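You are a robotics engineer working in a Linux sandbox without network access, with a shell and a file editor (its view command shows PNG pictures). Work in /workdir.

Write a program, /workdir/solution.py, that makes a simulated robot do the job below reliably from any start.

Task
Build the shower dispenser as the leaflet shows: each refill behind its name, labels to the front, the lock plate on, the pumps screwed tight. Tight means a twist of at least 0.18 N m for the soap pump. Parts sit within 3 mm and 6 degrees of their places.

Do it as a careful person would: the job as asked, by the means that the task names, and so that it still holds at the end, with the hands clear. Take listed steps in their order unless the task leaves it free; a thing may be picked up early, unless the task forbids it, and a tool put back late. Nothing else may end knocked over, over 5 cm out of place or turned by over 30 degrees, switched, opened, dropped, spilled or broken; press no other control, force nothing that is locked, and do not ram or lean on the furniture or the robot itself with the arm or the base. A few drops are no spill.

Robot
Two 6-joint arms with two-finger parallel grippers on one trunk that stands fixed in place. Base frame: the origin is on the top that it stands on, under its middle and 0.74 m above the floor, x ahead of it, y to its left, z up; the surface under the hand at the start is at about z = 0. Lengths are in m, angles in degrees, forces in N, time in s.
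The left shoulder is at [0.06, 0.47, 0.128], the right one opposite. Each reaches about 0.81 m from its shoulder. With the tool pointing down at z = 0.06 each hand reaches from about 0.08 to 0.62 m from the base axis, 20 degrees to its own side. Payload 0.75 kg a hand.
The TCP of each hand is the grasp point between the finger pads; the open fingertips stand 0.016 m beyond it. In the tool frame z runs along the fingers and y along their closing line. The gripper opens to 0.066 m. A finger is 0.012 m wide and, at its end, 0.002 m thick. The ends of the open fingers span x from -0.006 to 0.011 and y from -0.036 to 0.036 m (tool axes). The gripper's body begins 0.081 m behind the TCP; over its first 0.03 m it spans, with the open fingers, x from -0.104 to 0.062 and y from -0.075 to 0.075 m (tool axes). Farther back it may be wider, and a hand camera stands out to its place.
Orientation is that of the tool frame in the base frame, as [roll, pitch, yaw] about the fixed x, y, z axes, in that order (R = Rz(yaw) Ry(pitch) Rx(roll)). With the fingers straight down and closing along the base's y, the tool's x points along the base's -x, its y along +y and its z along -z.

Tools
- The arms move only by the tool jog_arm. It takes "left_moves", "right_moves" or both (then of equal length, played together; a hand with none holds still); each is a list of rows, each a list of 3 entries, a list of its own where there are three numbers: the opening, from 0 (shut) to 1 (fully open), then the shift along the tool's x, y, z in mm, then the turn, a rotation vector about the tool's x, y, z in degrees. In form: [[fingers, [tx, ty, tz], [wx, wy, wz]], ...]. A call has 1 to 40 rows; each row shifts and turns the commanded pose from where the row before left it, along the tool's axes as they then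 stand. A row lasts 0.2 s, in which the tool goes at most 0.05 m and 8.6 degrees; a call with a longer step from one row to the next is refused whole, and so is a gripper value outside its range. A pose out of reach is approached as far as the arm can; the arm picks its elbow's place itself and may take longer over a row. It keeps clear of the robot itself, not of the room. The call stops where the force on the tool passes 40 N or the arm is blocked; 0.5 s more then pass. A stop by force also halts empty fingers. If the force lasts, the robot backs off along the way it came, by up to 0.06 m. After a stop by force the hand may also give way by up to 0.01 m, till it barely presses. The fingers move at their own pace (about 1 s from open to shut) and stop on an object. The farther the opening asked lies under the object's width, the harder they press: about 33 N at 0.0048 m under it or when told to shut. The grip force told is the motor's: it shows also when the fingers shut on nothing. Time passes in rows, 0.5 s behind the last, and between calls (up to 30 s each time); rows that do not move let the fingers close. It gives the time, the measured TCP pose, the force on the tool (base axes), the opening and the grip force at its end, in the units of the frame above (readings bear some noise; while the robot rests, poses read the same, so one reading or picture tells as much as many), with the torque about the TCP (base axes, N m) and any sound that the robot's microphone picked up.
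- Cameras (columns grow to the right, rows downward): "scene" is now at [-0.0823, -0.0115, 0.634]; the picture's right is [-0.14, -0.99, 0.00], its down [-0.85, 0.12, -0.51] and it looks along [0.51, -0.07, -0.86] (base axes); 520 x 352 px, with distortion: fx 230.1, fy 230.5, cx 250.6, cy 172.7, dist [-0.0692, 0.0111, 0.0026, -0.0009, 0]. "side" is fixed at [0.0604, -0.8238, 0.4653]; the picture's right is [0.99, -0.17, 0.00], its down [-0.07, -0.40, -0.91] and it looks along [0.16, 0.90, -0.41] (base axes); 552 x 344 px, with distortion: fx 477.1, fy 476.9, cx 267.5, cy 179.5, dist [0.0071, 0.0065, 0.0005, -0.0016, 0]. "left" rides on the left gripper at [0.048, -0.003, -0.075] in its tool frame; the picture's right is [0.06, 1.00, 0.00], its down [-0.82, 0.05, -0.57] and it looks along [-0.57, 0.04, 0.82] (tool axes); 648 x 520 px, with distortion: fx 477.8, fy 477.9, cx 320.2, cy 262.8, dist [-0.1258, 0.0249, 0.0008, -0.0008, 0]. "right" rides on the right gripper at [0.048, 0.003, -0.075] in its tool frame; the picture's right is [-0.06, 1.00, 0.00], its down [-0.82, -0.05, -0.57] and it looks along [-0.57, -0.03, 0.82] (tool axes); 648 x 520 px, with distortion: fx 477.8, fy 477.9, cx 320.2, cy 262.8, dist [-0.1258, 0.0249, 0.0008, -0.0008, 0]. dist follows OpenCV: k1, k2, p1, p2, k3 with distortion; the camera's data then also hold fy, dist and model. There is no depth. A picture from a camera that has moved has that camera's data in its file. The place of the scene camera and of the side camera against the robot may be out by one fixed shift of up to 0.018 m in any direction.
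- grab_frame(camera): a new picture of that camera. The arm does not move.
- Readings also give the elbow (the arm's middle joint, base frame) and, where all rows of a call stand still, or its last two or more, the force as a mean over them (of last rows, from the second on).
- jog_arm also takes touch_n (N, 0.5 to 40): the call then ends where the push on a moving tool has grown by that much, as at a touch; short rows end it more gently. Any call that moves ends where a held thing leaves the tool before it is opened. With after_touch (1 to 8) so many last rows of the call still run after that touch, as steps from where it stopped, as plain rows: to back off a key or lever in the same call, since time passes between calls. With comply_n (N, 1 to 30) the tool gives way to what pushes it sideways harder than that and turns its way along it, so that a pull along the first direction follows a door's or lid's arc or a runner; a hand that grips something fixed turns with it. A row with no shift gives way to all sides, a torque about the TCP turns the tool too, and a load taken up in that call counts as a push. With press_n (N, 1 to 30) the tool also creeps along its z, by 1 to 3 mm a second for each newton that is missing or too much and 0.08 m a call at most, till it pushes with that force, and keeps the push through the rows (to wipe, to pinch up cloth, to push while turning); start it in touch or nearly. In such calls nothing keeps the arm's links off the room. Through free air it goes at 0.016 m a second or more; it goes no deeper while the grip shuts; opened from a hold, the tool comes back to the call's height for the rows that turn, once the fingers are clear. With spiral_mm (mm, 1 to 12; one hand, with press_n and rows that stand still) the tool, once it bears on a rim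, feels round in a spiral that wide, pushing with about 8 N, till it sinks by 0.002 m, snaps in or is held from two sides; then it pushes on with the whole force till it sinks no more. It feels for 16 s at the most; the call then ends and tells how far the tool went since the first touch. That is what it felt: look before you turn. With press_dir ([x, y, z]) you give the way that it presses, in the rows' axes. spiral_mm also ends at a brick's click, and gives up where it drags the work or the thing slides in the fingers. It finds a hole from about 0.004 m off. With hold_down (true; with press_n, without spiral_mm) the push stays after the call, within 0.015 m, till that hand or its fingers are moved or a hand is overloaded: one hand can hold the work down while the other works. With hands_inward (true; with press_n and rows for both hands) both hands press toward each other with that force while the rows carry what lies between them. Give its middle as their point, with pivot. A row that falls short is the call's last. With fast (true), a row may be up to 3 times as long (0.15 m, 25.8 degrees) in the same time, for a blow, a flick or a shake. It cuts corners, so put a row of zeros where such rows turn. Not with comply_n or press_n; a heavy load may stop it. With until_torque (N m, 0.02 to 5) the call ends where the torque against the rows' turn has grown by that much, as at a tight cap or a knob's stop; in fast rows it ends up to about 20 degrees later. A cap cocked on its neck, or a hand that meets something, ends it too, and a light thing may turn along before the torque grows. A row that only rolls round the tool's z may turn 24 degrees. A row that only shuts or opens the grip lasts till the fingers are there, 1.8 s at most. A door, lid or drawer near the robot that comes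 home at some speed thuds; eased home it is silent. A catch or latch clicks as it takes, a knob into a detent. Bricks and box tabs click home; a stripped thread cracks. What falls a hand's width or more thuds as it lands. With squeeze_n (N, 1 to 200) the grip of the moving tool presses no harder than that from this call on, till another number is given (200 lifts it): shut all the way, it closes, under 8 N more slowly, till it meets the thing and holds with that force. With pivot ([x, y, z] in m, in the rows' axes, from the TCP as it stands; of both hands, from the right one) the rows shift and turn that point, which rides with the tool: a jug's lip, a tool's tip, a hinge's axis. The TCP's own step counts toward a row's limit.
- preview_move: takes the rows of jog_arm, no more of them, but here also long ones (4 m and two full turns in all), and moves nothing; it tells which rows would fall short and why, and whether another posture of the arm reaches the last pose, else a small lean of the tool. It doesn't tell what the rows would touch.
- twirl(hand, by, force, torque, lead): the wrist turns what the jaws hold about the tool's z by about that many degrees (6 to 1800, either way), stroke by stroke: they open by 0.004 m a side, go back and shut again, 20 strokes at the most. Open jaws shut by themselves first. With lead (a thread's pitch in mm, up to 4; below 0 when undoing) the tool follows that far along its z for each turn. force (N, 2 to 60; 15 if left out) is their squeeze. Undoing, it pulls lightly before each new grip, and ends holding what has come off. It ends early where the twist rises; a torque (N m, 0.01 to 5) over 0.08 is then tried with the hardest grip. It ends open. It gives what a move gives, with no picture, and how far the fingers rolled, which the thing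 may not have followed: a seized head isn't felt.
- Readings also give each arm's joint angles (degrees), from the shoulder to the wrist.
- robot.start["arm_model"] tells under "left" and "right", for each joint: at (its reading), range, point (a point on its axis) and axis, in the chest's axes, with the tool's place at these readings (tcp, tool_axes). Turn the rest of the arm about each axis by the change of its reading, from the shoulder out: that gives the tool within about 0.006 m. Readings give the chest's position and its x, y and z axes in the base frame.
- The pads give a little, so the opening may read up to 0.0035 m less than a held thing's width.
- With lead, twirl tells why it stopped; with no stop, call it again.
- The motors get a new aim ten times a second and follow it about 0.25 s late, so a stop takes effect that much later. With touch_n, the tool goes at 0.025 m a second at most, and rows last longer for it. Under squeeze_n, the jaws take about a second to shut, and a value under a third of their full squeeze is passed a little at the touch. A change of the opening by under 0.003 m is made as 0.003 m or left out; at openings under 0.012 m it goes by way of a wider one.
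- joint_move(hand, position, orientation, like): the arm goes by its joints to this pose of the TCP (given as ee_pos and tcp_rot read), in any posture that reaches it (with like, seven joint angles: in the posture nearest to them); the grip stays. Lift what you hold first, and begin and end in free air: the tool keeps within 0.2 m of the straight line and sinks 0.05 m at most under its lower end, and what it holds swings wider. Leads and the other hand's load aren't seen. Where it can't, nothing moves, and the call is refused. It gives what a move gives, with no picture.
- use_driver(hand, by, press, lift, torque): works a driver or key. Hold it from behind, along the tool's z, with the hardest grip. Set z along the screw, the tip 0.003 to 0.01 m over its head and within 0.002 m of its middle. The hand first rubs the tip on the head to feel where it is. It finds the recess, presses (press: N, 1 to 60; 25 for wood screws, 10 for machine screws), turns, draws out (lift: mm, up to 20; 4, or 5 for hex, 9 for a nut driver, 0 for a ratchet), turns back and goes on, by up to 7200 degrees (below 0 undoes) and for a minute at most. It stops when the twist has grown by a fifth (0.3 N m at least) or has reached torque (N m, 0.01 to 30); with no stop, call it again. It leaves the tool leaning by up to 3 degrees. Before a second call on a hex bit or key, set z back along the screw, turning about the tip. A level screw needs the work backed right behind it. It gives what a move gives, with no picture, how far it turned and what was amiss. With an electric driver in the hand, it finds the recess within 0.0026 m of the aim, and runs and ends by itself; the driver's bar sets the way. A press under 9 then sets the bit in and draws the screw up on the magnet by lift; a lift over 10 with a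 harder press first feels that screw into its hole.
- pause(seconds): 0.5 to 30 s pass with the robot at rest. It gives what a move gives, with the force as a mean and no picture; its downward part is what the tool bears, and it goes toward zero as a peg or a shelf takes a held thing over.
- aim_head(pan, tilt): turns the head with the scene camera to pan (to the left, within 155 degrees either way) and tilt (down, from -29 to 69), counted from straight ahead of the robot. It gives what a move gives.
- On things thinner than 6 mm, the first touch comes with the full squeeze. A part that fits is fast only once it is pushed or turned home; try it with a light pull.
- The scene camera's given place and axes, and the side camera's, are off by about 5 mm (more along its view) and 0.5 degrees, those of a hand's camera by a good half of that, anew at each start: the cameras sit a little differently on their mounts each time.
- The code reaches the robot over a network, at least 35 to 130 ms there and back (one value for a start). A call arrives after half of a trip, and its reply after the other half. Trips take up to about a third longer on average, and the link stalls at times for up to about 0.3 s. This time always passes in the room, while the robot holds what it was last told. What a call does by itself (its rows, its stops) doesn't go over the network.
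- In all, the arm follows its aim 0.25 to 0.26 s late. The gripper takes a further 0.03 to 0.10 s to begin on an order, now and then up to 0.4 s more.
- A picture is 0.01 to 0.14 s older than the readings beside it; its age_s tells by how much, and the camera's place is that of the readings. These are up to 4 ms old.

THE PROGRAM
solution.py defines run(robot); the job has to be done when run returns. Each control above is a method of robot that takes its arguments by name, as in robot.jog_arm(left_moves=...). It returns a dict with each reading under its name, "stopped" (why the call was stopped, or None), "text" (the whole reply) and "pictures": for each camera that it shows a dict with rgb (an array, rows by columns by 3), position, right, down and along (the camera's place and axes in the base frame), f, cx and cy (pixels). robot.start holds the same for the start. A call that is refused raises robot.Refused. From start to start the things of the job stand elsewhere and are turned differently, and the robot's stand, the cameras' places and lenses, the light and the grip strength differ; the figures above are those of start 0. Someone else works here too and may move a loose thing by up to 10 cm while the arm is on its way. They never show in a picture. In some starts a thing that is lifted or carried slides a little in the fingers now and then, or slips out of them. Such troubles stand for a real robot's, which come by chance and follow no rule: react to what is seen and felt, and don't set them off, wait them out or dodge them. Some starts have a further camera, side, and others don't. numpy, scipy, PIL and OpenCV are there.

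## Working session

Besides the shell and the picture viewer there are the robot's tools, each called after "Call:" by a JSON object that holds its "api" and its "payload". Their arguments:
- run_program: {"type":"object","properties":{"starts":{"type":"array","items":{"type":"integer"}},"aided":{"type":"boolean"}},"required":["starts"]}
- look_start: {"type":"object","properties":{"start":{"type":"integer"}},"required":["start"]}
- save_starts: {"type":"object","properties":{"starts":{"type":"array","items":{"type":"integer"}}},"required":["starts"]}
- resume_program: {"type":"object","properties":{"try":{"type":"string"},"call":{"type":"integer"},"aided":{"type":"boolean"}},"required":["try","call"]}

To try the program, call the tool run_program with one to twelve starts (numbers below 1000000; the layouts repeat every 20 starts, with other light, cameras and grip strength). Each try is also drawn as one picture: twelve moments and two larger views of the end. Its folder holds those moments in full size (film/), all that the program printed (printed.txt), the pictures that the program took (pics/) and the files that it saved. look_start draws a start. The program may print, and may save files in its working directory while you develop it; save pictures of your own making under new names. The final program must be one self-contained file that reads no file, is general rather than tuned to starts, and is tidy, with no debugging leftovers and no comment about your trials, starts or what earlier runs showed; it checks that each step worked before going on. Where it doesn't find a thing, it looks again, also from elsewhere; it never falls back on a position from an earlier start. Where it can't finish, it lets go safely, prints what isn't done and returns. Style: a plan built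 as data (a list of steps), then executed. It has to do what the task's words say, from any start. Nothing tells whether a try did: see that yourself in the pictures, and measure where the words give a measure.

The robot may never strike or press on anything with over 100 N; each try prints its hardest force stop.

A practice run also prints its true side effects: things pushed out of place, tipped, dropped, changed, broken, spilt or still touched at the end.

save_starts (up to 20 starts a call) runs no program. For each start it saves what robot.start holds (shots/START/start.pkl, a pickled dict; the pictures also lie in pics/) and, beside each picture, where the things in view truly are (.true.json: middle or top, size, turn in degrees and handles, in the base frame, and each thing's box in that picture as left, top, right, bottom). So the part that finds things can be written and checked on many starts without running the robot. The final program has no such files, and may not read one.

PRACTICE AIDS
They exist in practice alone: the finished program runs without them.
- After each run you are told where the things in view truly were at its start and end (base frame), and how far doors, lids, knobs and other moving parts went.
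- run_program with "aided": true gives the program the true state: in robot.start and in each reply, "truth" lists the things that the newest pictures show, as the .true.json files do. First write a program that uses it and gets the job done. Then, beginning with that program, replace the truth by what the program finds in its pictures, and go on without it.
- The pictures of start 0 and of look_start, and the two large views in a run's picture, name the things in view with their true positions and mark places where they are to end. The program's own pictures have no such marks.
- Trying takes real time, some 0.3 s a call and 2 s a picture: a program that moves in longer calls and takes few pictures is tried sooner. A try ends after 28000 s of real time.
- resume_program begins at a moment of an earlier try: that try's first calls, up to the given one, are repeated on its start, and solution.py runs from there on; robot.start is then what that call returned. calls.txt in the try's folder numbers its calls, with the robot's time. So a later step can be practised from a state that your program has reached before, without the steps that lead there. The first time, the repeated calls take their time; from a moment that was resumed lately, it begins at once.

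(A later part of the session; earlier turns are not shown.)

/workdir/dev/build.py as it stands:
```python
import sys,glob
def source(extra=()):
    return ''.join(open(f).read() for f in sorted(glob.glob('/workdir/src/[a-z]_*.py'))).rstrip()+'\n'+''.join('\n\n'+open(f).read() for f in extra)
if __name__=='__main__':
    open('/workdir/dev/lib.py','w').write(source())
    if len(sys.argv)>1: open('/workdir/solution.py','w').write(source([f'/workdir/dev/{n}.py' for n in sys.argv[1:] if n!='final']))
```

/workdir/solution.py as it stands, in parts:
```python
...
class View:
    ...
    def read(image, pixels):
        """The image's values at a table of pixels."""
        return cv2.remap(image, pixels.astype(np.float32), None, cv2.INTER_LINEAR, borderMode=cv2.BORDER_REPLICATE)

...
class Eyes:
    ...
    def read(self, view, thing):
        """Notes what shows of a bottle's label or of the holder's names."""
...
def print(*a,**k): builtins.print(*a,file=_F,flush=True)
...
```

```bash
cd /workdir && python dev/build.py final && cat solution.py | sed -n 1,760p
```

```text
"""Builds the shower dispenser: the refills behind their names, the lock plate on, the pumps screwed tight.

The edges of each part are matched in the pictures, and one Kalman filter holds the parts' poses together with
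the errors of the arms and the cameras. The plan is a list of steps, each with an action and a check.
"""
import contextlib
import copy
import functools
import itertools
from dataclasses import dataclass

import cv2
import numpy as np

# ---------------------------------------------------------------- geometry

X, Y, Z = np.eye(3)
MM = 0.001
DEG = np.pi / 180


def unit(v):
    v = np.asarray(v, float)
    return v / np.maximum(np.linalg.norm(v, axis=-1, keepdims=True), 1e-12)


def dot(a, b):
    return np.einsum("...i,...i", a, b)


def wrap(angle):
    return (angle + np.pi) % (2 * np.pi) - np.pi


def rot(vector):
    """Rotation matrix of a rotation vector."""
    return cv2.Rodrigues(np.array(vector, float))[0]


def rotvec(R):
    skew = np.array([R[2, 1] - R[1, 2], R[0, 2] - R[2, 0], R[1, 0] - R[0, 1]]) / 2
    if np.trace(R) > 0:
        return unit(skew) * np.arctan2(np.linalg.norm(skew), (np.trace(R) - 1) / 2)
    return cv2.Rodrigues(np.ascontiguousarray(R))[0].ravel()


def pose(p=(0, 0, 0), R=np.eye(3)):
    T = np.eye(4)
    T[:3, :3], T[:3, 3] = R, p
    return T


def turned(vector):
    return pose(R=rot(vector))


def inv(T):
    return pose(-T[:3, 3] @ T[:3, :3], T[:3, :3].T)


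def apply(T, points):
    return np.asarray(points) @ T[:3, :3].T + T[:3, 3]


def exp(d):
    """Pose of a shift and a rotation vector."""
    return pose(d[:3], rot(d[3:]))


def log(T):
    return np.r_[T[:3, 3], rotvec(T[:3, :3])]


def adjoint(T):
    """Takes a small motion from the frame T to the frame that T is given in."""
    A = np.zeros((6, 6))
    A[:3, :3] = A[3:, 3:] = T[:3, :3]
    A[:3, 3:] = np.cross(T[:3, 3], T[:3, :3].T).T
    return A


def raised(T, height):
    return pose(height * Z) @ T


def about(point, vector):
    """The motion that turns by a rotation vector about a point."""
    return pose(point) @ turned(vector) @ pose(-point)


def heading(R):
    """The part of a rotation that turns about z."""
    return np.arctan2(R[1, 0] - R[0, 1], R[0, 0] + R[1, 1])


def angle_between(a, b):
    return np.arccos(np.clip(dot(a, b), -1, 1))


def apart(A, B):
    """The distance and the angle between two poses."""
    way = log(inv(A) @ B)
    return np.linalg.norm(way[:3]), np.linalg.norm(way[3:])


def coaxial(A, B):
    """Whether two poses are much the same but for a turn about their z."""
    return apart(A, B)[0] < 12 * MM and angle_between(A[:3, 2], B[:3, 2]) < 3 * DEG


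def cheapest(entries, count=None):
    """Entries that begin with a cost, in its order."""
    return sorted(entries, key=lambda entry: entry[0])[:count]


def spread(x, y, z, rx, ry, rz):
    """Standard deviations of a pose, given in mm and degrees."""
    return np.array([x * MM, y * MM, z * MM, rx * DEG, ry * DEG, rz * DEG])


# ---------------------------------------------------------------- arm kinematics

DOWN = turned(np.pi * Y)
UPPER_ARM = np.array([0.0595, 0, 0.300])
FOREARM = 0.300
WRIST_TO_TCP = 0.1997
JOINT_RANGE = DEG * np.array([[-170, 170], [-100, 66], [25, 165], [-165, 165], [15, 121], [-169, 169]])
JOINT_STOPS = JOINT_RANGE + DEG * np.array([[-2, 2], [-2, 2], [-6, 2], [-2, 2], [-2, 2], [-2, 2]])
SHOULDER = {"left": np.array([0.06, 0.47, 0.128]), "right": np.array([0.06, -0.47, 0.128])}


def chain(side, q):
    """The tool's pose, the joints' axes and a point on each axis."""
    R, axes = np.eye(3), []
    turns = []
    for axis, angle in zip((Z, Y, Y, Z, Y, Z), q):
        axes.append(R @ axis)
        R = R @ rot(axis * angle)
        turns.append(R)
    shoulder = SHOULDER[side]
    elbow = shoulder + turns[1] @ UPPER_ARM
    wrist = elbow + FOREARM * turns[2][:, 2]
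    points = [shoulder, shoulder, elbow, wrist, wrist, wrist]
    return pose(wrist + WRIST_TO_TCP * R[:, 2], R), np.array(axes), np.array(points)


def forward(side, q):
    return chain(side, q)[0]


def inverse(side, T):
    """Joint angles, elbow up; the elbow comes out straight where T is out of reach."""
    wrist = T[:3, 3] - WRIST_TO_TCP * T[:3, 2] - SHOULDER[side]
    upper, crank = np.linalg.norm(UPPER_ARM), np.arctan2(UPPER_ARM[0], UPPER_ARM[2])
    bend = np.arccos(np.clip((wrist @ wrist - upper ** 2 - FOREARM ** 2) / (2 * upper * FOREARM), -1, 1))
    waist = np.arctan2(wrist[1], wrist[0])
    lift = (np.arctan2(np.hypot(*wrist[:2]), wrist[2]) - crank
            - np.arctan2(FOREARM * np.sin(bend), upper + FOREARM * np.cos(bend)))
    M = (rot(Z * waist) @ rot(Y * (lift + bend + crank))).T @ T[:3, :3]
    return np.array([waist, lift, bend + crank, np.arctan2(M[1, 2], M[0, 2]),
                     np.arccos(np.clip(M[2, 2], -1, 1)), np.arctan2(M[2, 1], -M[2, 0])])


def room_in_joints(q, limits=JOINT_RANGE):
    """How far the joints are from their limits; below 0 beyond them."""
    return min((q - limits[:, 0]).min(), (limits[:, 1] - q).min())


# ---------------------------------------------------------------- shapes of the things (mm)

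OUTLINE, CREASE, MARK = range(3)
ANY = np.zeros(3)
DARK = -unit([1, 1, 1])
CREAM = unit([1, 0.45, -0.2])


class Shape:
    """Edge samples to match in pictures, and solids that hide things and are to be avoided.

    An edge sample has a place, a direction, the normals of its two faces, a rounding radius
    and a tint: the way in which the colour inside the edge differs from the one outside.
    """

    def __init__(self, tint):
        self.tint, self.table, self.boxes, self.cylinders = tint, np.zeros((0, 18)), [], []

    def edge(self, points, along, normal_a, normal_b, kind, radius=0, tint=None, weight=1):
        columns = (points * MM, along, normal_a, normal_b, self.tint if tint is None else tint,
                   (kind, radius * MM, weight))
        self.table = np.r_[self.table, np.hstack([np.broadcast_to(c, points.shape) for c in columns])]

    def line(self, a, b, normal_a, normal_b, kind, count, **more):
        a, b = np.array(a, float), np.array(b, float)
        shares = (np.arange(count)[:, None] + 0.5) / max(count, 1)
        self.edge(a + shares * (b - a), unit(b - a), normal_a, normal_b, kind, **more)

    def ring(self, centre, size, kind, count, slopes=(np.pi / 2, 0), **more):
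        """A level ring between two faces whose normals rise by these slopes."""
        angles = (np.arange(count) + 0.5) * 2 * np.pi / count
        out = np.c_[np.cos(angles), np.sin(angles), np.zeros(count)]
        normals = (np.cos(slope) * out + np.sin(slope) * Z for slope in slopes)
        self.edge(centre + size * out, np.cross(Z, out), *normals, kind, **more)

    def patch(self, centre, u, v, normal, counts, **more):
        for (a, b), count, sign in ((s, n, k) for s, n in zip(((u, v), (v, u)), counts) for k in (-1, 1)):
            middle = centre + sign * b
            self.line(middle - 0.9 * a, middle + 0.9 * a, normal, sign * unit(b), MARK, count, **more)

    def rod(self, x, radius, bottom, top, count, trim=(1, 1), **more):
        self.cylinders.append(np.array([x, radius, bottom, top]) * MM)
        for a, b in ((X, Y), (Y, -X), (-X, -Y), (-Y, X)):
            self.line((x, 0, bottom + trim[0]), (x, 0, top - trim[1]), a, b, OUTLINE, count, radius=radius, **more)

    def lathe(self, profile, count, top=OUTLINE):
        """A turned body; its profile of radii and heights runs from the bottom up."""
        slopes = [-np.pi / 2]
        for (r0, z0), (r1, z1) in itertools.pairwise(profile):
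            self.rod(0, min(r0, r1), z0, z1, 6 * (r0 == r1))
            slopes.append(np.arctan2(r0 - r1, z1 - z0))
        for (radius, z), pair in zip(profile, itertools.pairwise(slopes + [np.pi / 2])):
            self.ring((0, 0, z), radius, top if z == profile[-1][1] else OUTLINE, count, pair)

    def box(self, low, high, counts=(0, 0, 0), kind=CREASE, radii=(0, 0, 0), trim=0, underside=True, **more):
        low, high, axes = np.array(low, float), np.array(high, float), np.eye(3)
        self.boxes.append((low * MM, high * MM, max(radii) * MM))
        for i, sj, sk in itertools.product(range(3), (-1, 1), (-1, 1)):
            j, k = (i + 1) % 3, (i + 2) % 3
            normal_a, normal_b = sj * axes[j], sk * axes[k]
            if underside or normal_a[2] + normal_b[2] >= 0:
                middle = (low + high) / 2 + (normal_a + normal_b) * ((high - low) / 2 - radii[i])
                half = axes[i] * ((high - low)[i] / 2 - max(trim, radii[j], radii[k]))
                self.line(middle - half, middle + half, normal_a, normal_b, kind, counts[i], radius=radii[i], **more)

    def edges(self, eye):
        """Edge points as seen from eye, with their outward direction and whether they show."""
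        centre, along, normal_a, normal_b, tint = np.hsplit(self.table[:, :15], 5)
        kind, radius, weight = self.table[:, 15:].T
        across = eye - centre - dot(eye - centre, along)[:, None] * along
        out = np.cross(along, unit(across))
        out *= np.where(dot(out, normal_a + normal_b) < 0, -1, 1)[:, None]
        sine = np.minimum(radius / np.maximum(np.linalg.norm(across, axis=1), 1e-6), 0.9)[:, None]
        out = out * np.sqrt(1 - sine ** 2) + unit(across) * sine
        points = centre + radius[:, None] * out
        sight = unit(eye - points)
        face_a, face_b = dot(sight, normal_a), dot(sight, normal_b)
        outline, mark = face_a * face_b < 0, kind == MARK
        shows = np.select([kind == OUTLINE, mark], [outline, face_a > 0.15], np.maximum(face_a, face_b) > 0.03)
        off_surface = np.where(mark[:, None], normal_a, np.where(outline[:, None], out, normal_a + normal_b))
        plain = outline | mark
        return {"points": points, "along": along, "out": np.where(mark[:, None], normal_b, out),
                "probe": points + 1.2 * MM * off_surface, "tint": tint * plain[:, None],
                "weight": weight * np.where(plain, 1, 0.5), "shows": shows & (abs(dot(sight, along)) < 0.98)}

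    def hides(self, points, eye):
        """Which points have a solid between them and the eye."""
        ray = eye - points + 1e-9
        hidden = np.zeros(len(points), bool)
        for low, high, radius in self.boxes:
            inset = 0.3 * radius * (X + Y)
            a, b = (low + inset - points) / ray, (high - inset - points) / ray
            hidden |= np.maximum(np.minimum(a, b).max(1), 0) < np.minimum(np.maximum(a, b).min(1), 1)
        for x, radius, bottom, top in self.cylinders:
            start, flat = points[:, :2] - (x, 0), ray[:, :2]
            square = dot(flat, flat)
            middle = -dot(start, flat) / square
            half = np.sqrt(np.maximum(middle ** 2 - (dot(start, start) - radius ** 2) / square, 0))
            a, b = (bottom - points[:, 2]) / ray[:, 2], (top - points[:, 2]) / ray[:, 2]
            hidden |= (np.maximum(np.maximum(middle - half, np.minimum(a, b)), 0)
                       < np.minimum(np.minimum(middle + half, np.maximum(a, b)), 1))
        return hidden

    def bounds(self):
        """The lowest and the highest corner of each solid."""
        return np.array([box[:2] for box in self.boxes]
                        + [((x - r, -r, bottom), (x + r, r, top)) for x, r, bottom, top in self.cylinders])

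    def corners(self):
        return np.array([list(itertools.product(*bounds.T)) for bounds in self.bounds()])

    def centre(self):
        bounds = self.bounds()
        return (bounds.min((0, 1)) + bounds.max((0, 1))) / 2

    def near(self, points, margin):
        """Which points lie within a margin of the box round all solids."""
        bounds = self.bounds()
        return ((points > bounds.min((0, 1)) - margin) & (points < bounds.max((0, 1)) + margin)).all(-1)

    def distance(self, points):
        """Signed distance of points from the solids."""
        gaps = [(abs(points - (low + high) / 2) - (high - low) / 2 + radius, radius)
                for low, high, radius in self.boxes]
        gaps += [(np.c_[np.hypot(points[:, 0] - x, points[:, 1]) - radius,
                        abs(points[:, 2] - (bottom + top) / 2) - (top - bottom) / 2], 0)
                 for x, radius, bottom, top in self.cylinders]
        return np.min([np.linalg.norm(np.maximum(gap, 0), axis=1) + np.minimum(gap.max(1), 0) - radius
                       for gap, radius in gaps], axis=0)


PITCH = 80
POCKETS = (-PITCH, 0, PITCH)
POST = 128
POCKET_FLOOR = 14
POST_SHOULDER = 113.6
NECK_TOP = 119
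SPOUT_BOX = ((-4.35, -28.5, 108.1), (4.35, -9, 114.9))
STAND_HOLES = (-65, 0, 65)
SIGN = {"height": 20.75, "out": 42, "half": (28, 9), "least": 0.3}
LABEL = {"height": 63.6, "out": 23.9, "half": (13, 20), "least": 1}
REFILLS = {
    "shampoo": {"tint": unit([1, -0.1, -0.8]), "hue": (0.77, 0.21)},
    "body wash": {"tint": unit([-0.6, 0.45, -0.7]), "hue": (0.18, 0.57)},
    "conditioner": {"tint": CREAM, "hue": (0.4, 0.34)},
}


def refill_of_hue(hue):
    return min(REFILLS, key=lambda name: np.linalg.norm(hue - REFILLS[name]["hue"]))


def holder_shape(sides=(), filled=()):
    """The holder, with its name signs on the given sides along y and the rims of its empty pockets."""
    shape = Shape(DARK)
    shape.box((-144.7, -42, 3), (144.7, 42, 39.75), (50, 16, 6), trim=3)
    shape.boxes[0][1][2] = 38.2 * MM
    for x in POCKETS:
        if x not in filled:
            shape.patch((x, 0, 38.2), 24.65 * X, 24.65 * Y, Z, (8, 8))
        for side in sides:
            shape.patch((x, side * SIGN["out"], SIGN["height"]), 35 * X, 12.8 * Z, side * Y, (8, 3), tint=ANY)
    for x in (-POST, POST):
        shape.rod(x, 6.95, 39.75, POST_SHOULDER, 12, trim=(10, 2), tint=ANY)
        shape.rod(x, 4, POST_SHOULDER, 137, 5, trim=(2, 1), tint=ANY)
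        shape.ring((x, 0, POST_SHOULDER), 6.95, CREASE, 12, tint=ANY, weight=0.5)
    return shape


def bottle_shape(tint=ANY):
    shape = Shape(tint)
    shape.box((-23.9, -23.9, 0), (23.9, 23.9, 98), (0, 0, 22), OUTLINE, (0, 0, 6.5), trim=4)
    for out in (X, Y, -X, -Y):
        ends = 17 * np.outer((-1, 1), np.cross(Z, out))
        shape.line(*(ends + 23.9 * out), -Z, out, OUTLINE, 10)
        shape.line(*(ends + 18.9 * out + 95.2 * Z), Z, out, OUTLINE, 10, radius=5)
        shape.line(*(ends + 22.6 * out + 98.75 * Z), unit(out + 0.6 * Z), Z, MARK, 8, tint=ANY, weight=0.5)
    shape.rod(0, 10.5, 98, NECK_TOP - 1, 5, trim=(5, 1), tint=ANY, weight=0.5)
    shape.ring((0, 0, NECK_TOP), 10.5, OUTLINE, 24, tint=ANY, weight=0.5)
    shape.ring((0, 0, NECK_TOP - 1.1), 7.45, MARK, 20, (125 * DEG, 0), tint=DARK)
    return shape


def plate_shape(tint=ANY):
    shape = Shape(tint)
    shape.box((-139.6, -20.85, 0), (139.6, 20.85, 6), (50, 8, 0), trim=2, underside=False)
    for xs, size, count in ((POCKETS, 13.35, 24), ((-POST, POST), 5.6, 12)):
        for x in xs:
            shape.ring((x, 0, 6), size, MARK, count, tint=-tint)
    return shape


def pump_shape(tint=ANY):
    shape = Shape(tint)
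< truncated lines 363-459 >
...((-15, -15, 75), (15, 15, 116), 10),
                  balls_in_box((-4, -30, 108), (4, -9, 116), 4)],
}


# ---------------------------------------------------------------- matching shapes in pictures

FLATNESS = np.diag(spread(0.2, 0.2, 0.2, 0.15, 0.15, 0.15) ** 2)
TILE = 0.14
TILES = list(itertools.product(np.arange(-0.06, 0.66, TILE), np.arange(-0.49, 0.5, TILE)))


def picture_pose(picture):
    axes = np.array([picture["right"], picture["down"], picture["along"]], float).T
    u, _, vt = np.linalg.svd(axes)
    return pose(picture["position"], u @ vt)


def thinned(edges, count):
    some = np.unique(np.linspace(0, len(edges["points"]) - 1, count).astype(int))
    return {key: value[some] for key, value in edges.items()}


def hits(offset, strength, width):
    """For each edge point, from 0 to 1, how well the picture has an edge there."""
    return np.minimum(2 * strength, 1) * np.exp(-(offset / width) ** 2)


def best_fit(fits):
    return max(filter(None, fits), key=lambda fit: fit["score"], default=None)


def hue_of(light):
    """The shares of red and green in most of the light."""
    light = np.median(light, axis=(0, 1))
    return light[:2] / light.sum()


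def ink_in(light):
    """How much darker than their ground the darkest strokes in a patch are."""
    grey = light.mean(2)
    return 1 - np.percentile(cv2.GaussianBlur(grey, (0, 0), 1) / cv2.GaussianBlur(grey, (0, 0), 5), 4)


class View:
    """One picture, with its lens and the frame of its camera."""

    def __init__(self, picture, camera):
        rgb = np.asarray(picture["rgb"], np.float32)
        self.camera = camera
        self.colour = cv2.GaussianBlur(rgb, (0, 0), 1.2)
        self.light = cv2.GaussianBlur((rgb / 255) ** 2.2, (0, 0), 0.7)
        self.focal = np.float32([picture["f"], picture.get("fy", picture["f"])])
        self.centre = np.float32([picture["cx"], picture["cy"]])
        self.lens = np.float32(picture.get("dist", np.zeros(5)))
        self.free = np.zeros(rgb.shape[:2], np.uint8)
        self.free[4:-4, 4:-4] = 1

    def pixels(self, points):
        """Where points given in the camera's frame show."""
        x, y = (points[..., i] / np.maximum(points[..., 2], 1e-3) for i in (0, 1))
        k1, k2, p1, p2 = self.lens[:4]
        r2 = np.minimum(x * x + y * y, 2.2)
        gain = 1 + k1 * r2 + k2 * r2 * r2
        return np.stack([x * gain + 2 * p1 * x * y + p2 * (r2 + 2 * x * x),
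                         y * gain + 2 * p2 * x * y + p1 * (r2 + 2 * y * y)], -1) * self.focal + self.centre

    @staticmethod
    def read(image, pixels):
        """The image's values at a table of pixels."""
        return cv2.remap(image, pixels.astype(np.float32), None, cv2.INTER_LINEAR, borderMode=cv2.BORDER_REPLICATE)

    def cover(self, points, margin):
        """Leaves out of the picture the hull of these points (in the camera's frame)."""
        hull = cv2.convexHull(np.clip(self.pixels(points), -5000, 5000).round().astype(np.int32))
        cv2.fillConvexPoly(self.free, hull, 0)
        cv2.polylines(self.free, [hull], True, 0, 2 * margin)

    def cover_fingers(self, opening):
        for hull, sign in itertools.product(FINGER_HULLS, (-1, 1)):
            corners = (hull + opening / 2 * Y) * (1, sign, 1)
            points = np.linspace(corners[:, None], corners[None], 6).reshape(-1, 3)
            self.cover(apply(inv(self.camera.local), points), 6)

    def cover_balls(self, balls):
        """Leaves out of the picture these balls (in the base frame)."""
        centres = apply(inv(self.camera.pose()), balls[:, :3])
        for centre, pixel, radius in zip(centres, self.pixels(centres), balls[:, 3]):
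            if centre[2] > 0.05:
                size = self.focal[0] * (radius + 0.012) / centre[2]
                cv2.circle(self.free, np.clip(pixel, -5000, 5000).astype(int).tolist(), int(size), 0, -1)

    def without(self, things):
        """The same picture with these things left out."""
        view = copy.copy(self)
        view.free = self.free.copy()
        for thing in things:
            for corners in apply(inv(self.camera.pose()) @ thing.pose(), thing.shape.corners()):
                if (corners[:, 2] > 0.02).all():
                    view.cover(corners, 1)
        return view

    def shows(self, points, others):
        """Which points (in the camera's frame) are in the picture, with none of the others before them."""
        column, row = np.clip(self.pixels(points).round(), 0, np.subtract(self.free.shape[::-1], 1)).astype(int).T
        keep = (points[:, 2] > 0.02) & (self.free[row, column] > 0)
        for other, to_other in others:
            keep[keep] = ~other.hides(apply(to_other, points[keep]), to_other[:3, 3])
        return keep

    def outline(self, shape, T, others=None):
        """The edge points that show when shape has the pose T in the camera's frame.

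        Without others, only the shape itself hides any, and the picture has no bounds.
        """
        eye = inv(T)[:3, 3]
        edges = shape.edges(eye)
        keep = edges["shows"]
        if others is not None:
            keep &= self.shows(apply(T, edges["probe"]), others)
        keep[keep] = ~shape.hides(edges["probe"][keep], eye)
        edges = {key: value[keep] for key, value in edges.items()}
        edges["pixels"] = self.pixels(apply(T, edges["points"]))

        def slope(direction):
            return (self.pixels(apply(T, edges["points"] + 1e-5 * direction)) - edges["pixels"]) / 1e-5

        edges["tangent"] = unit(slope(edges["along"]))
        normal = edges["tangent"][:, ::-1] * (-1, 1)
        edges["normal"] = normal * np.where(dot(normal, slope(edges["out"])) < 0, -1, 1)[:, None]
        shift = np.stack([dot(slope(axis), edges["normal"]) for axis in (X, Y, Z)], 1)
        edges["jacobian"] = np.c_[shift, np.cross(edges["points"], shift)]
        return edges

    @staticmethod
    def contrast(inside, outside, tint):
        """How strongly the colour steps, in the expected way where there is one."""
        step = inside - outside
        size = np.where(tint.any(-1), np.maximum(dot(step, tint), 0), 0.8 * np.sqrt(dot(step, step)))
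        return size / np.sqrt(((inside + outside).mean(-1) / 2 + 20) / 100)

    def match(self, edges, reach, width):
        """For each edge point: the offset to the picture's edge along its normal, and that edge's strength."""
        steps = np.arange(-reach - 1, reach + 1.01, 0.5)
        line = edges["pixels"][:, None] + steps[:, None] * edges["normal"][:, None]
        light = sum(self.read(self.light, line + k * edges["tangent"][:, None]) for k in (-2, 0, 2)) / 3
        colour = 255 * light ** (1 / 2.2)
        size = self.contrast(colour[:, :-4], colour[:, 4:], edges["tint"][:, None])
        steps, rows = steps[2:-2], np.arange(len(line))
        peak = (size > np.roll(size, 1, 1)) & (size >= np.roll(size, -1, 1)) & (size > 4)
        peak[:, [0, -1]] = False
        strength = peak * size ** 2 / (size ** 2 + 100) * np.sqrt(size / (size.max(1, keepdims=True) + 1e-6))
        best = (strength / (1 + (steps / width) ** 2)).argmax(1)

        def summit(curve, i):
            a, b, c = (curve[rows, np.clip(i + k, 0, len(steps) - 1)] for k in (-1, 0, 1))
            shift = np.clip(0.25 * (a - c) / np.minimum(a - 2 * b + c, -1e-9), -0.3, 0.3)
            return steps[i] + shift, b >= np.maximum(a, c)

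        steepness = np.linalg.norm(light[:, :-4] - light[:, 4:], axis=2)
        near = abs(np.arange(len(steps)) - best[:, None]) <= 2
        exact, is_summit = summit(steepness, (steepness * near).argmax(1))
        return np.where(is_summit, exact, summit(size, best)[0]), strength[rows, best]

    def agreement(self, edges, points, gap):
        """For each row of places (in the camera's frame) for the edge points, how well the picture agrees."""
        pixels = self.pixels(points.astype(np.float32))
        sides = (self.read(self.colour, pixels + k * gap * edges["normal"]) for k in (-1, 1))
        size = self.contrast(*sides, edges["tint"].astype(np.float32))
        return (size / (size + 20) * self.read(self.free, pixels)) @ edges["weight"] / edges["weight"].sum()

    def search(self, edges, T, doubt):
        """A few motions within the doubt (a covariance) that bring the edges onto the picture's."""
        rng = np.random.default_rng(0)
        some = thinned(edges, 120)
        root = np.linalg.cholesky(doubt)
        sway = np.percentile(np.linalg.norm(edges["jacobian"] @ root, axis=1), 80)
        best = np.zeros((1, 6))
        for scatter, gap in ((1.4, np.clip(sway / 3, 2, 14)), (0.4, np.clip(sway / 6, 2, 7)), (0.15, 3), (0.06, 2)):
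            draws = np.r_[best, best[rng.integers(len(best), size=1500)] + scatter * rng.normal(size=(1500, 6))]
            motion = (draws @ root.T)[:, None]
            swing = np.cross(motion[..., 3:], some["points"])
            points = some["points"] + motion[..., :3] + swing + np.cross(motion[..., 3:], swing) / 2
            best = draws[np.argsort(0.002 * dot(draws, draws) - self.agreement(some, apply(T, points), gap))[:30]]
        chosen = []
        for motion in best @ root.T:
            if all(abs(edges["jacobian"] @ (motion - other)).mean() > 2 for other in chosen):
                chosen.append(motion)
        return chosen[:2]

    def refine(self, shape, T, doubt, others, motion):
        prior = np.linalg.inv(doubt)
        for reach, width in ((8, 4), (6, 2.5), (4, 1.5), (3, 1), (3, 1)):
            edges = self.outline(shape, T @ exp(motion), others)
            if len(edges["points"]) < 12:
                return None
            offset, strength = self.match(edges, reach, width)
            weighted = edges["jacobian"].T * edges["weight"] * strength / (width ** 2 + offset ** 2)
            information = weighted @ edges["jacobian"]
            change = np.linalg.solve(information + prior, weighted @ offset - prior @ motion)
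            motion = log(exp(motion) @ exp(change))
        found = hits(offset, strength, 1.3)
        return {"pose": T @ exp(motion), "edges": edges, "count": len(found),
                "information": information, "slope": weighted @ offset - information @ change,
                "score": found @ edges["weight"] / edges["weight"].sum() - 0.003 * motion @ prior @ motion}

    def spin(self, shape, T, others, reach):
        """The pose T turned about its z, within a reach, till most of the outline is found."""
        def found(P):
            edges = self.outline(shape, P, others)
            return (hits(*self.match(edges, 4, 2), 2) - 0.3).sum() if len(edges["points"]) else 0

        return max((T @ turned(Z * turn) for turn in np.arange(-reach, reach, 5 * DEG)), key=found)

    def fit(self, shape, T, doubt, others=(), guesses=()):
        """The best fit of shape near the pose T in the camera's frame; None if too little of it shows."""
        edges = self.outline(shape, T, others)
        if len(edges["points"]) < 20:
            return None
        starts = [np.zeros(6), *guesses]
        if np.percentile(dot(edges["jacobian"] @ doubt, edges["jacobian"]), 80) > 2.5 ** 2:
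            starts += self.search(edges, T, doubt)
        best = best_fit(self.refine(shape, T, doubt, others, motion) for motion in starts)
        if best and doubt[5, 5] > (15 * DEG) ** 2:
            motion = log(inv(T) @ self.spin(shape, best["pose"], others, min(3 * doubt[5, 5] ** 0.5, np.pi)))
            best = best_fit([best, self.refine(shape, T, doubt, others, motion)])
        return best

    def share(self, shape, fit):
        """How much of the shape's outline a fit could see."""
        return fit["count"] / len(self.outline(shape, fit["pose"])["points"])

    def scan(self, shape, attitudes, step, tiles=TILES, ground=None):
        """Poses of shape in these attitudes, a grid step apart, from the one that agrees best downward.

        With a ground, each pose is lifted till it rests on that.
        """
        to_camera = inv(self.camera.pose())
        ticks = np.arange(-TILE / 2, TILE / 2, step) + step / 2
        shifts = np.array(list(itertools.product(ticks, ticks, [0])))
        found = []
        for x, y in tiles:
            spots = apply(to_camera, shifts + (x, y, 0))
            if not self.shows(spots, ()).any():
                continue
            gap = np.clip(step * self.focal[0] / spots[:, 2].mean(), 2, 14)
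            for attitude in attitudes:
                T = pose((x, y, 0)) @ attitude
                edges = self.outline(shape, to_camera @ T)
                if len(edges["points"]) >= 20:
                    edges = thinned(edges, 48)
                    if ground:
                        shifts[:, 2] = ground.lift(apply(T, edges["points"]) + shifts[:, None] * (1, 1, 0))
                    points = apply(to_camera @ T, edges["points"]) + (shifts @ to_camera[:3, :3].T)[:, None]
                    scores = self.agreement(edges, points, gap)
                    found += [(scores[i], pose(shifts[i]) @ T) for i in np.argsort(-scores)[:2]]
        chosen = []
        for _, T in sorted(found, key=lambda entry: -entry[0])[:300]:
            if all(np.linalg.norm(log(inv(other) @ T) * (1, 1, 1, 0.05, 0.05, 0.05)) > 0.025 for other in chosen):
                chosen.append(T)
                yield T

    def inside(self, edges):
        """The light from just inside the edges."""
        return self.read(self.light, (edges["pixels"] - 3 * edges["normal"])[None])

    def patch(self, T, field, others):
        """The light from a field that faces -y in the frame T (in the camera's); None if too little shows."""
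        xs, zs = (np.arange(-size, size + 0.1, 0.5) for size in field["half"])
        points = apply(T, MM * np.stack(np.broadcast_arrays(xs, -field["out"], field["height"] + zs[:, None]), -1))
        probes = points[::4].reshape(-1, 3) - 2 * MM * T[:3, 1]
        columns = self.shows(probes, others).reshape(-1, len(xs)).all(0)
        if dot(T[:3, 1], unit(probes.mean(0))) > 0.35 and columns.mean() >= field["least"]:
            return self.read(self.light, self.pixels(points[:, columns]))
        return None


# ---------------------------------------------------------------- what is known of the room

PLAY = spread(0.4, 0.4, 0.4, 0.1, 0.1, 0.06)
EXACT = np.full(6, 1e-6)
PAD = np.array([0.002, 0, 0.008])
HOVER = 0.014


class Frame:
    """An uncertain pose relative to a parent frame (the table if there is none)."""

    def __init__(self, world, parent, local, sigma):
        self.world, self.prior = world, (local, sigma)
        self.index = world.enrol(self)
        self.seat(parent, local, sigma)

    def seat(self, parent, local, sigma):
        """Gives the frame a new place, unrelated to what was known of it."""
        self.parent, self.local = parent, local
        self.world.covariance[self.index, :] = self.world.covariance[:, self.index] = 0
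        self.loosen(sigma)

    def reset(self):
        self.seat(self.parent, *self.prior)
```

```bash
cd /workdir && ls runs/035_start253 | head -20; grep -n "" runs/035_start253/calls.txt | sed -n 415,430p | cut -c1-260
```

```text
calls.txt
film
film.png
log.pkl
pics
printed.txt
solution.py
spy.txt
v006.jpg
v008.jpg
v010.jpg
v012.jpg
v017.jpg
v019.jpg
v021.jpg
v023.jpg
v028.jpg
v030.jpg
v035.jpg
v037.jpg
415:415 777.8 s jog_arm
416:416 783.4 s jog_arm
417:417 784.6 s jog_arm
418:418 784.7 s grab_frame
419:419 786.5 s jog_arm
420:420 788.1 s jog_arm
421:421 789.1 s jog_arm
422:422 790.1 s jog_arm
423:423 791.7 s jog_arm
424:424 793.6 s jog_arm
425:425 798.4 s jog_arm
426:426 799.4 s jog_arm
427:427 799.5 s grab_frame
428:428 805.2 s jog_arm
429:429 807.1 s jog_arm
430:430 807.2 s grab_frame
```

```bash
cd /workdir && python - <<'E'
import ast,re
s=open('solution.py').read()
t=ast.parse(s)
print(len(s.splitlines()), max(map(len,s.splitlines())))
for w in ('truth','open(','pickle','spy','dbg','imwrite','time.','start0','TODO'):
    print(w, len(re.findall(re.escape(w),s)))
# unused names
names=[n.name for n in ast.walk(t) if isinstance(n,(ast.FunctionDef,ast.ClassDef))]
for n in t.body:
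    if isinstance(n,ast.Assign):
        for tg in n.targets:
            names+= [x.id for x in ast.walk(tg) if isinstance(x,ast.Name)]
print([n for n in set(names) if len(re.findall(r'\b'+n+r'\b',s))<2])
E
sed -n 760,1230p solution.py
```

```text
2352 120
truth 0
open( 0
pickle 0
spy 0
dbg 0
imwrite 0
time. 0
start0 0
TODO 0
['run']

    def loosen(self, sigma):
        self.world.covariance[self.index, self.index] += np.diag(sigma ** 2)

    def pose(self):
        return self.parent.pose() @ self.local if self.parent else self.local

    def own_motion(self):
        return adjoint(self.pose())

    def jacobian(self):
        """How the frame moves with each unknown of the world."""
        J = self.parent.jacobian() if self.parent else np.zeros((6, len(self.world.covariance)))
        J[:, self.index] = self.own_motion()
        return J

    def correct(self, change):
        self.local = self.local @ exp(change)

    def root(self):
        return self.parent.root() if self.parent else self

    def rides_on(self, frame):
        return self is frame or (self.parent is not None and self.parent.rides_on(frame))


class Joints(Frame):
    """The end of an arm; its unknowns are the offsets of the joints' readings."""

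    def __init__(self, world, side):
        self.side, self.offsets, self.angles = side, np.zeros(6), np.zeros(6)
        foot = Frame(world, None, pose(SHOULDER[side]), spread(5, 5, 3, 0.4, 0.4, 0.1))
        super().__init__(world, foot, np.eye(4), DEG * np.array([0.7, 0.6, 0.6, 2.5, 2.5, 2.5]))

    def reset(self):
        super().reset()
        self.offsets = np.zeros(6)

    def footing(self):
        return self.parent.pose() @ pose(-SHOULDER[self.side])

    def pose_at(self, angles):
        return self.footing() @ forward(self.side, angles + self.offsets)

    def pose(self):
        return self.pose_at(self.angles)

    def angles_for(self, T):
        """The readings at which the tool truly has the pose T."""
        return inverse(self.side, inv(self.footing()) @ T) - self.offsets

    def own_motion(self):
        _, axes, points = chain(self.side, self.angles + self.offsets)
        return adjoint(self.footing()) @ np.c_[np.cross(points, axes), axes].T

    def correct(self, change):
        self.offsets = self.offsets + change


@dataclass(eq=False)
class Place:
    """Where a thing rests: on what, how, how deep it sits in it, and how surely it takes that pose."""
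    parent: Frame | None
    local: np.ndarray
    sigma: np.ndarray
    depth: float = 0
    cost: float = 0

    def pose(self):
        return self.parent.pose() @ self.local if self.parent else self.local

    def hover(self):
        return raised(self.pose(), self.depth + HOVER)


class Thing(Frame):
    """A thing in the room."""

    def __init__(self, world, name, kind, shape):
        self.name, self.kind, self.shape = name, kind, shape
        self.place, self.strayed = None, False
        super().__init__(world, None, np.eye(4), EXACT)

    def put(self, place):
        self.place = place
        self.seat(place.parent, place.local, place.sigma)

    def lose(self):
        self.local, self.place, self.parent = self.pose(), None, None
        self.strayed = self.kind in CARRIED_BALLS

    def reset(self):
        if self.kind not in ("fixture", "wall") and not self.parent:
            self.place = None

    def held(self):
        return self.parent is not None and not isinstance(self.parent, Thing)

    def play(self, sigma):
        """The covariance of doubts along the table's axes; in a hand, along the tool's and about the pads."""
        return doubt_from(inv(self.local) @ pose(PAD), sigma) if self.held() else level_doubt(self.pose(), sigma)

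    def loosen(self, sigma):
        self.world.covariance[self.index, self.index] += self.play(sigma)

    def slides(self):
        """Motions by which a held thing may have slid between the pads."""
        down = -unit(self.parent.pose()[2, :3] * (1, 0, 1))
        return [log(inv(self.local) @ pose(slide * MM * down) @ about(PAD, Y * turn * DEG) @ self.local)
                for slide in range(-9, 19, 3) for turn in range(-8, 9, 4)]

    def middle(self):
        return apply(self.pose(), self.shape.centre())


def doubt_from(T, sigma):
    """The covariance of doubts along the axes of T, in the frame that T is given in."""
    return adjoint(T) * sigma ** 2 @ adjoint(T).T


def level_doubt(T, sigma):
    """The covariance, in the frame T, of doubts along the table's axes."""
    return doubt_from(pose(R=T[:3, :3].T), sigma)


class World:
    """A Kalman filter over the errors of arms and cameras and the poses of the things."""

    def __init__(self):
        self.frames, self.covariance = [], np.zeros((0, 0))

    def enrol(self, frame):
        self.frames.append(frame)
        self.covariance = np.pad(self.covariance, (0, 6))
        return slice(len(self.covariance) - 6, len(self.covariance))

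    def state(self):
        return self.covariance.copy(), [vars(frame).copy() for frame in self.frames]

    def restore(self, state):
        self.covariance = state[0].copy()
        for frame, values in zip(self.frames, state[1]):
            vars(frame).update(values)

    def things(self):
        return [frame for frame in self.frames if isinstance(frame, Thing) and frame.place]

    @staticmethod
    def relation(frame, camera):
        """The frame's pose as the camera sees it, and how that changes with the unknowns."""
        T = frame.pose()
        return inv(camera.pose()) @ T, adjoint(inv(T)) @ (frame.jacobian() - camera.jacobian())

    def doubt(self, frame, camera):
        J = self.relation(frame, camera)[1]
        return J @ self.covariance @ J.T + FLATNESS

    def vagueness(self, place, thing):
        """How unsure it is where a place is, as seen from a thing: the largest level deviation."""
        A = adjoint(inv(place.local))[:2]
        return np.sqrt(np.linalg.eigvalsh(A @ self.doubt(place.parent, thing) @ A.T)[-1])

    def screens(self, view, thing, T=None):
        """The other things, each with the way from the camera's frame to its own, were the thing at T."""
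        eye = view.camera.pose()
        moved = eye if T is None else thing.pose() @ inv(T) @ eye
        return [(other.shape, inv(other.pose()) @ (moved if other.rides_on(thing) else eye))
                for other in self.things() if other is not thing and other.kind != "wall"]

    def fit(self, view, thing, extra=np.zeros(6), guesses=()):
        return view.fit(thing.shape, self.relation(thing, view.camera)[0],
                        self.doubt(thing, view.camera) + thing.play(extra), self.screens(view, thing), guesses)

    def learn(self, frame, camera, fit):
        """Takes a fit of the frame's shape into the filter."""
        H, done = fit["information"], np.zeros(len(self.covariance))
        for _ in range(3):
            T, J = self.relation(frame, camera)
            cross = self.covariance @ J.T
            gain = cross @ np.linalg.inv(np.eye(6) + H @ (J @ cross + FLATNESS))
            change = gain @ (fit["slope"] + H @ (log(inv(T) @ fit["pose"]) + J @ done)) - done
            for other in self.frames:
                other.correct(change[other.index])
            done += change
        self.covariance -= gain @ H @ cross.T
        self.covariance = (self.covariance + self.covariance.T) / 2


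# ---------------------------------------------------------------- the things of the job and their places

ON_TABLE = spread(3, 3, 0.2, 0.1, 0.1, 2)
ON_REST = spread(3, 3, 2, 2, 2, 2)
ASKEW = spread(5, 5, 8, 8, 8, 8)
LYING = turned(X * np.pi / 2)
COLLAR = 0.087
REST_HEIGHT = 0.016
LOOSE_PUMP = 0.038
INKED = 0.12


def spun(T, turn, step):
    """A pose turned about the vertical, step by step, through that many degrees."""
    return [turned(Z * angle * DEG) @ T for angle in range(0, turn, step)]


def tumbled(thing, rng):
    """Attitudes, at random, in which a fallen thing may lean on others."""
    count, most = {"bottle": (900, 120), "plate": (1800, 55), "pump": (1500, 130)}[thing.kind]
    return [turned(Z * yaw) @ turned(X * tilt) @ turned(Z * roll) @ pose(-thing.shape.centre())
            for yaw, tilt, roll in DEG * rng.uniform(0, (360, most, 360), (count, 3))]


LAID = {"bottle": [pose(0.0239 * Z) @ LYING @ T for T in spun(pose(-0.05 * Z), 360, 90)],
        "plate": [np.eye(4)],
        "pump": [pose(0.0154 * Z) @ LYING @ turned(Z * roll * DEG) @ pose(-COLLAR * Z) for roll in (-67, 67)]}
# The ways in which a thing lies on the table: its attitudes, the grid step to try them at, and their doubt.
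RESTS = {
    "leaflet": [(spun(turned(Z * -135 * DEG) @ turned(X * -30 * DEG), 90, 4), 0.012, spread(3, 3, 2, 1, 1, 2))],
    "holder": [(spun(np.eye(4), 180, 5), 0.01, ON_TABLE)],
    "stand": [(spun(np.eye(4), 180, 9), 0.01, ON_TABLE)],
    "bottle": [(spun(np.eye(4), 90, 18), 0.008, ON_TABLE),
               (spun(LAID["bottle"][0], 360, 12), 0.008, spread(3, 3, 2, 2, 2, 3))],
    "plate": [(spun(pose(height * Z), 180, 5), 0.008, ON_REST) for height in (REST_HEIGHT, 0)],
    "pump": [(spun(T, 360, 12), 0.006, spread(3, 3, 3, 6, 6, 6)) for T in LAID["pump"]],
}
SOUGHT = {"lock plate": plate_shape(CREAM), "pump": pump_shape(DARK),
          **{name: bottle_shape(refill["tint"]) for name, refill in REFILLS.items()}}


class Ground:
    """The heights of the table and of the things on it."""
    CELL, CORNER = 0.003, np.array([-0.3, -0.75])

    def __init__(self, things):
        self.heights = np.zeros((500, 400), np.float32)
        solids = [corners for thing in things for corners in apply(thing.pose(), thing.shape.corners())]
        for corners in sorted(solids, key=lambda corners: corners[:, 2].max()):
            cv2.fillConvexPoly(self.heights, cv2.convexHull(self.cells(corners)), corners[:, 2].max())
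        self.heights = cv2.erode(self.heights, np.ones((3, 3)))

    def cells(self, points):
        return np.clip((points[..., :2] - self.CORNER) / self.CELL, 0, (399, 499)).astype(np.int32)

    def lift(self, points):
        """How far each row of points has to rise to rest on the ground."""
        cells = self.cells(points)
        return (self.heights[cells[..., 1], cells[..., 0]] - points[..., 2]).max(-1)


class Room(World):
    """All things, and the places that they can take."""

    def __init__(self):
        super().__init__()
        for kind, table in (("fixture", FIXTURES), ("wall", WALLS)):
            for name, (position, shape) in table.items():
                Thing(self, name, kind, shape).put(Place(None, pose(position), EXACT))
        self.leaflet = Thing(self, "leaflet", "leaflet", leaflet_shape())
        self.holder = Thing(self, "holder", "holder", holder_shape())
        self.stand = Thing(self, "pump stand", "stand", stand_shape())
        self.bottles = [Thing(self, name, "bottle", bottle_shape()) for name in REFILLS]
        self.plate = Thing(self, "lock plate", "plate", plate_shape())
        self.pumps = [Thing(self, "pump", "pump", pump_shape()) for _ in REFILLS]
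        self.plate_rest = Thing(self, "plate rest", "fixture", PLATE_REST)
        self.parts = [self.leaflet, self.holder, self.stand, *self.bottles, self.plate, *self.pumps]
        self.front = None
        self.pocket_of = {}
        self.ink = {bottle: {} for bottle in self.bottles}

    def note_found(self, thing):
        """A bottle that is found anew may show any face."""
        if thing.kind == "bottle":
            self.ink[thing] = {}
        self.note_rest()

    def note_rest(self):
        """A plate that lies level a little above the table lies on its rest."""
        T = self.plate.pose()
        if self.plate.place and self.plate.place.parent is None and T[2, 2] > 0.998 and 0.008 < T[2, 3] < 0.025:
            self.plate_rest.put(Place(None, pose((*T[:2, 3], REST_HEIGHT)) @ turned(Z * heading(T)), EXACT))

    def redraw_holder(self):
        """Fits the holder's shape to what is known of its front and to what stands in it."""
        filled = [PITCH * round(bottle.local[0, 3] / MM / PITCH) for bottle in self.bottles
                  if bottle.parent is self.holder]
        self.holder.shape = holder_shape([] if self.front is None else [-np.cos(self.front)], filled)

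    def label_turn(self, bottle):
        """The turn from a bottle's -y face to the one with its label; None while that isn't known."""
        ink = {face: np.median(readings) for face, readings in self.ink[bottle].items()}
        inked = [face for face in ink if ink[face] > INKED]
        unread = [face for face in range(4) if face not in ink]
        if inked or len(unread) == 1:
            return np.pi / 2 * (max(inked, key=ink.get) if inked else unread[0])
        return None

    def pocket(self, x, turn):
        return Place(self.holder, pose(MM * np.array([x, 0, POCKET_FLOOR])) @ turned(Z * turn),
                     spread(1, 1, 2, 1, 1, 1.5), 0.026)

    def own_pocket(self, bottle):
        return self.pocket(self.pocket_of[bottle.name], self.front - self.label_turn(bottle))

    def plate_seat(self, turn):
        return Place(self.holder, pose(POST_SHOULDER * MM * Z) @ turned(Z * turn), spread(1, 1, 3, 1, 1, 1), 0.024)

    def neck(self, bottle, turn, cost=0):
        """The place of a loose pump on a bottle, its spout turned that far from the front."""
        turn += self.front - heading(bottle.local)
        return Place(bottle, pose(LOOSE_PUMP * Z) @ turned(Z * turn), spread(1, 1, 3, 1.5, 1.5, 5), 0.081, cost)

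    def stand_holes(self, pump):
        """The free holes of the stand, each with several ways for the spout to point."""
        taken = [other.local[1, 3] for other in self.pumps if other is not pump and other.parent is self.stand]
        return [Place(self.stand, pose((0, y * MM, 0.012)) @ turned(Z * turn * DEG), spread(2, 2, 1, 2, 2, 12), 0.062)
                for y in STAND_HOLES if all(abs(y * MM - other) > 0.03 for other in taken)
                for turn in range(0, 360, 30)]

    def pump_on(self, bottle):
        return next((pump for pump in self.pumps if pump.parent is bottle), None)

    def pinned(self, thing):
        """Whether a part that was put on later keeps a thing in the holder."""
        over = {"bottle": self.plate.parent is self.holder, "plate": any(map(self.pump_on, self.bottles))}
        return thing.parent is self.holder and over[thing.kind]

    def sockets(self, thing):
        """The places on other things in which a thing may be found."""
        places = []
        if thing.kind == "pump" and self.stand.place:
            places += self.stand_holes(thing)
        if self.front is not None and self.holder.place:
            if thing.kind == "pump":
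                places += [self.neck(bottle, turn * DEG) for bottle in self.bottles for turn in range(0, 360, 20)
                           if bottle.parent is self.holder and self.pump_on(bottle) in (None, thing)]
            if thing.kind == "bottle":
                places += [self.pocket(x, 0) for x in POCKETS]
            if thing.kind == "plate":
                places += [self.plate_seat(0)]
        return places

    def gap(self, thing, T):
        """How far a thing's edges, at the pose T, are from all else."""
        points = apply(T, thing.shape.table[::3, :3])
        return min(other.shape.distance(apply(inv(other.pose()), points)).min()
                   for other in self.things() if not other.rides_on(thing))

    def spots(self, thing, attitude=np.eye(4)):
        """Free places on the table for a thing in this attitude, the near and roomy ones first."""
        places = []
        for x, y in itertools.product(np.arange(0.08, 0.45, 0.04), np.arange(-0.32, 0.37, 0.04)):
            for T in pose((x, y, 0)) @ spun(attitude, 360, 45):
                gap = self.gap(thing, T)
                if gap > 0.02:
                    cost = 2 * apart(T, thing.pose())[0] + 1.5 * max(1 - gap / 0.08, 0)
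                    places.append(Place(None, T, spread(3, 3, 1, 1, 1, 3), 0, cost))
        return sorted(places, key=lambda place: place.cost)

    def stops(self, thing):
        """Places at which a thing can be set down upright to be taken anew."""
        if thing.kind == "pump":
            return self.stand_holes(thing)
        rest = thing is self.plate and self.plate_rest.place
        return [Place(None, rest.local @ turned(Z * turn), ON_REST) for turn in (0, np.pi) if rest] + self.spots(thing)

    def beds(self, thing):
        """Places at which a thing can be laid down, on the side that is lowest now."""
        return self.spots(thing, max(LAID[thing.kind], key=lambda T: dot(T[2, :3], thing.pose()[2, :3])))


# ---------------------------------------------------------------- finding grasps and routes

WIDTH = {"bottle": 0.0478, "neck": 0.0208, "plate": 0.0414, "bridge": 0.057, "pump": 0.0308, "tube": 0.006}
FINGERTIP = np.array([0.004, 0, 0.016, 1])
FINGER_END = FINGERTIP[:3] - 0.002 * Z
# Ways to grip a thing: the cost, the point (x, z) of the thing, the point of the fingers, the azimuths, the most tilt.
GRIPS = {
    "bottle": [(0, (0, 0.078), PAD, range(0, 360, 90), 130), (1.5, (0, 0.055), PAD, range(0, 360, 90), 130),
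               (4, (0, 0.025), PAD, range(0, 360, 90), 140), (5, (0, 0.111), PAD, range(0, 360, 15), 130)],
    "plate": [(0, (0, 0.003), PAD - 0.005 * Z, (0, 180), 40), (1, (0, 0.006), PAD, (0, 180), 40),
              (1.5, (0, 0.0035), FINGER_END, (0, 180), 40),
              *((4 + 20 * abs(x), (x, 0.0035), FINGER_END, (0, 180), 50) for x in np.linspace(-0.12, 0.12, 6)),
              *((6, (x, 0.0035), FINGER_END, (90, 270), 30) for x in (-0.04, 0.04))],
    "pump": [(0, (0, COLLAR), PAD, range(0, 360, 15), 130),
             *((cost, (0, z), PAD, range(0, 360, 15), 140) for cost, z in ((4, 0.063), (5, 0.038), (6, 0.012)))],
}
AWKWARD = 4
SPARE = 0.018
WRIST_REACH = 0.592
ROOMY = 0.025
DETOURS = ((0, 0), (0, 0.28), (0.15, 0), (-0.15, 0), (0, 0.34))
STROKE_STEP = 7.5


def link_balls(side, q):
    """Balls along the upper arm, round its cranked end and along the forearm."""
    _, axes, (shoulder, _, elbow, wrist, _, _) = chain(side, q)
    corner = shoulder + rot(axes[1] * q[1]) @ (UPPER_ARM[2] * Z)
    centres = np.r_[np.linspace(shoulder, corner, 9)[4:], np.linspace(elbow, wrist, 9)]
    return np.c_[centres, np.full(len(centres), 0.034)]


def moved_balls(T, balls):
    return np.c_[apply(T, balls[:, :3]), balls[:, 3]]


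def arm_balls(side, poses, opening, carried=None):
    """For each pose of the tool, balls that fill the arm and what it carries (a thing and its pose in the hand)."""
    hand = np.r_[finger_balls(opening), HAND_BALLS]
    if carried:
        hand = np.r_[hand, moved_balls(carried[1], CARRIED_BALLS[carried[0].kind])]
    return np.array([np.r_[moved_balls(T, hand), link_balls(side, inverse(side, T))] for T in poses])


def clearance(arm, poses, opening, carried=None, ignore=()):
    """For each pose of the tool, the least gap between the arm with what it carries and the room."""
    balls = arm_balls(arm.side, poses, opening, carried)
    points, radii = balls[..., :3], balls[..., 3]
    gaps = np.minimum(points[..., 2] - radii, 0.08)
    for thing in arm.world.things():
        if thing not in ignore and not thing.rides_on(arm.tool) and not (carried and thing is carried[0]):
            local = apply(inv(thing.pose()), points)
            near = thing.shape.near(local, 0.08)
            if near.any():
                gaps[near] = np.minimum(gaps[near], thing.shape.distance(local[near]) - radii[near])
    return gaps.min(1)


def joint_room(arm, poses, limits=JOINT_RANGE):
    return min(room_in_joints(arm.joints.angles_for(T), limits) for T in poses)


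def sweep(side, start, goal, turns=0):
    """Poses from start to goal: the wrist swings round the shoulder, the tool turns about the vertical."""
    ends = []
    for T in (start, goal):
        x, y, z = T[:3, 3] - WRIST_TO_TCP * T[:3, 2] - SHOULDER[side]
        ends.append(np.array([np.arctan2(y, x), np.hypot(x, y), z]))
    yaw = heading(goal[:3, :3] @ start[:3, :3].T)
    lean = rotvec(rot(-Z * yaw) @ goal[:3, :3] @ start[:3, :3].T)
    yaw += 2 * np.pi * turns
    way = ends[1] - ends[0]
    length = np.linalg.norm(way * (max(ends[0][1], ends[1][1]) + 0.1, 1, 1))
    count = int(max(length / 0.025, np.hypot(yaw, 1.5 * np.linalg.norm(lean)) / (7 * DEG))) + 1
    poses = []
    for share in np.arange(1, count + 1) / count:
        azimuth, out, height = ends[0] + share * way
        R = rot(Z * yaw * share) @ rot(lean * share) @ start[:3, :3]
        wrist = SHOULDER[side] + (out * np.cos(azimuth), out * np.sin(azimuth), height)
        poses.append(pose(wrist + WRIST_TO_TCP * R[:, 2], R))
    return poses


def overhead(side, T, height, swing=0, stretch=0):
    """The pose T brought up to a height and swung round the shoulder, the wrist so far out but within reach."""
    T = raised(T, max(height - T[2, 3], 0))
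    wrist = T[:3, 3] - WRIST_TO_TCP * T[:3, 2] - SHOULDER[side]
    out = np.clip(np.hypot(*wrist[:2]), stretch, np.sqrt(max(WRIST_REACH ** 2 - wrist[2] ** 2, 0.04)))
    shift = rot(Z * swing) @ unit(wrist * (1, 1, 0)) * out - wrist * (1, 1, 0)
    return pose(shift) @ T


def backed(arm, T, distance=0.05):
    """The tool drawn back along its axis, and leant toward the shoulder where that is out of reach."""
    T = T @ pose(-distance * Z)
    axis = np.cross(Z, unit((SHOULDER[arm.side] - T[:3, 3]) * (1, 1, 0)))
    leans = [about(apply(T, PAD), axis * lean * DEG) @ T for lean in range(0, 9, 2)]
    return next((lean for lean in leans if arm.joints.angles_for(lean)[2] > 31 * DEG), leans[-1])


def route(arm, start, goal, opening, carried=None, height=0):
```

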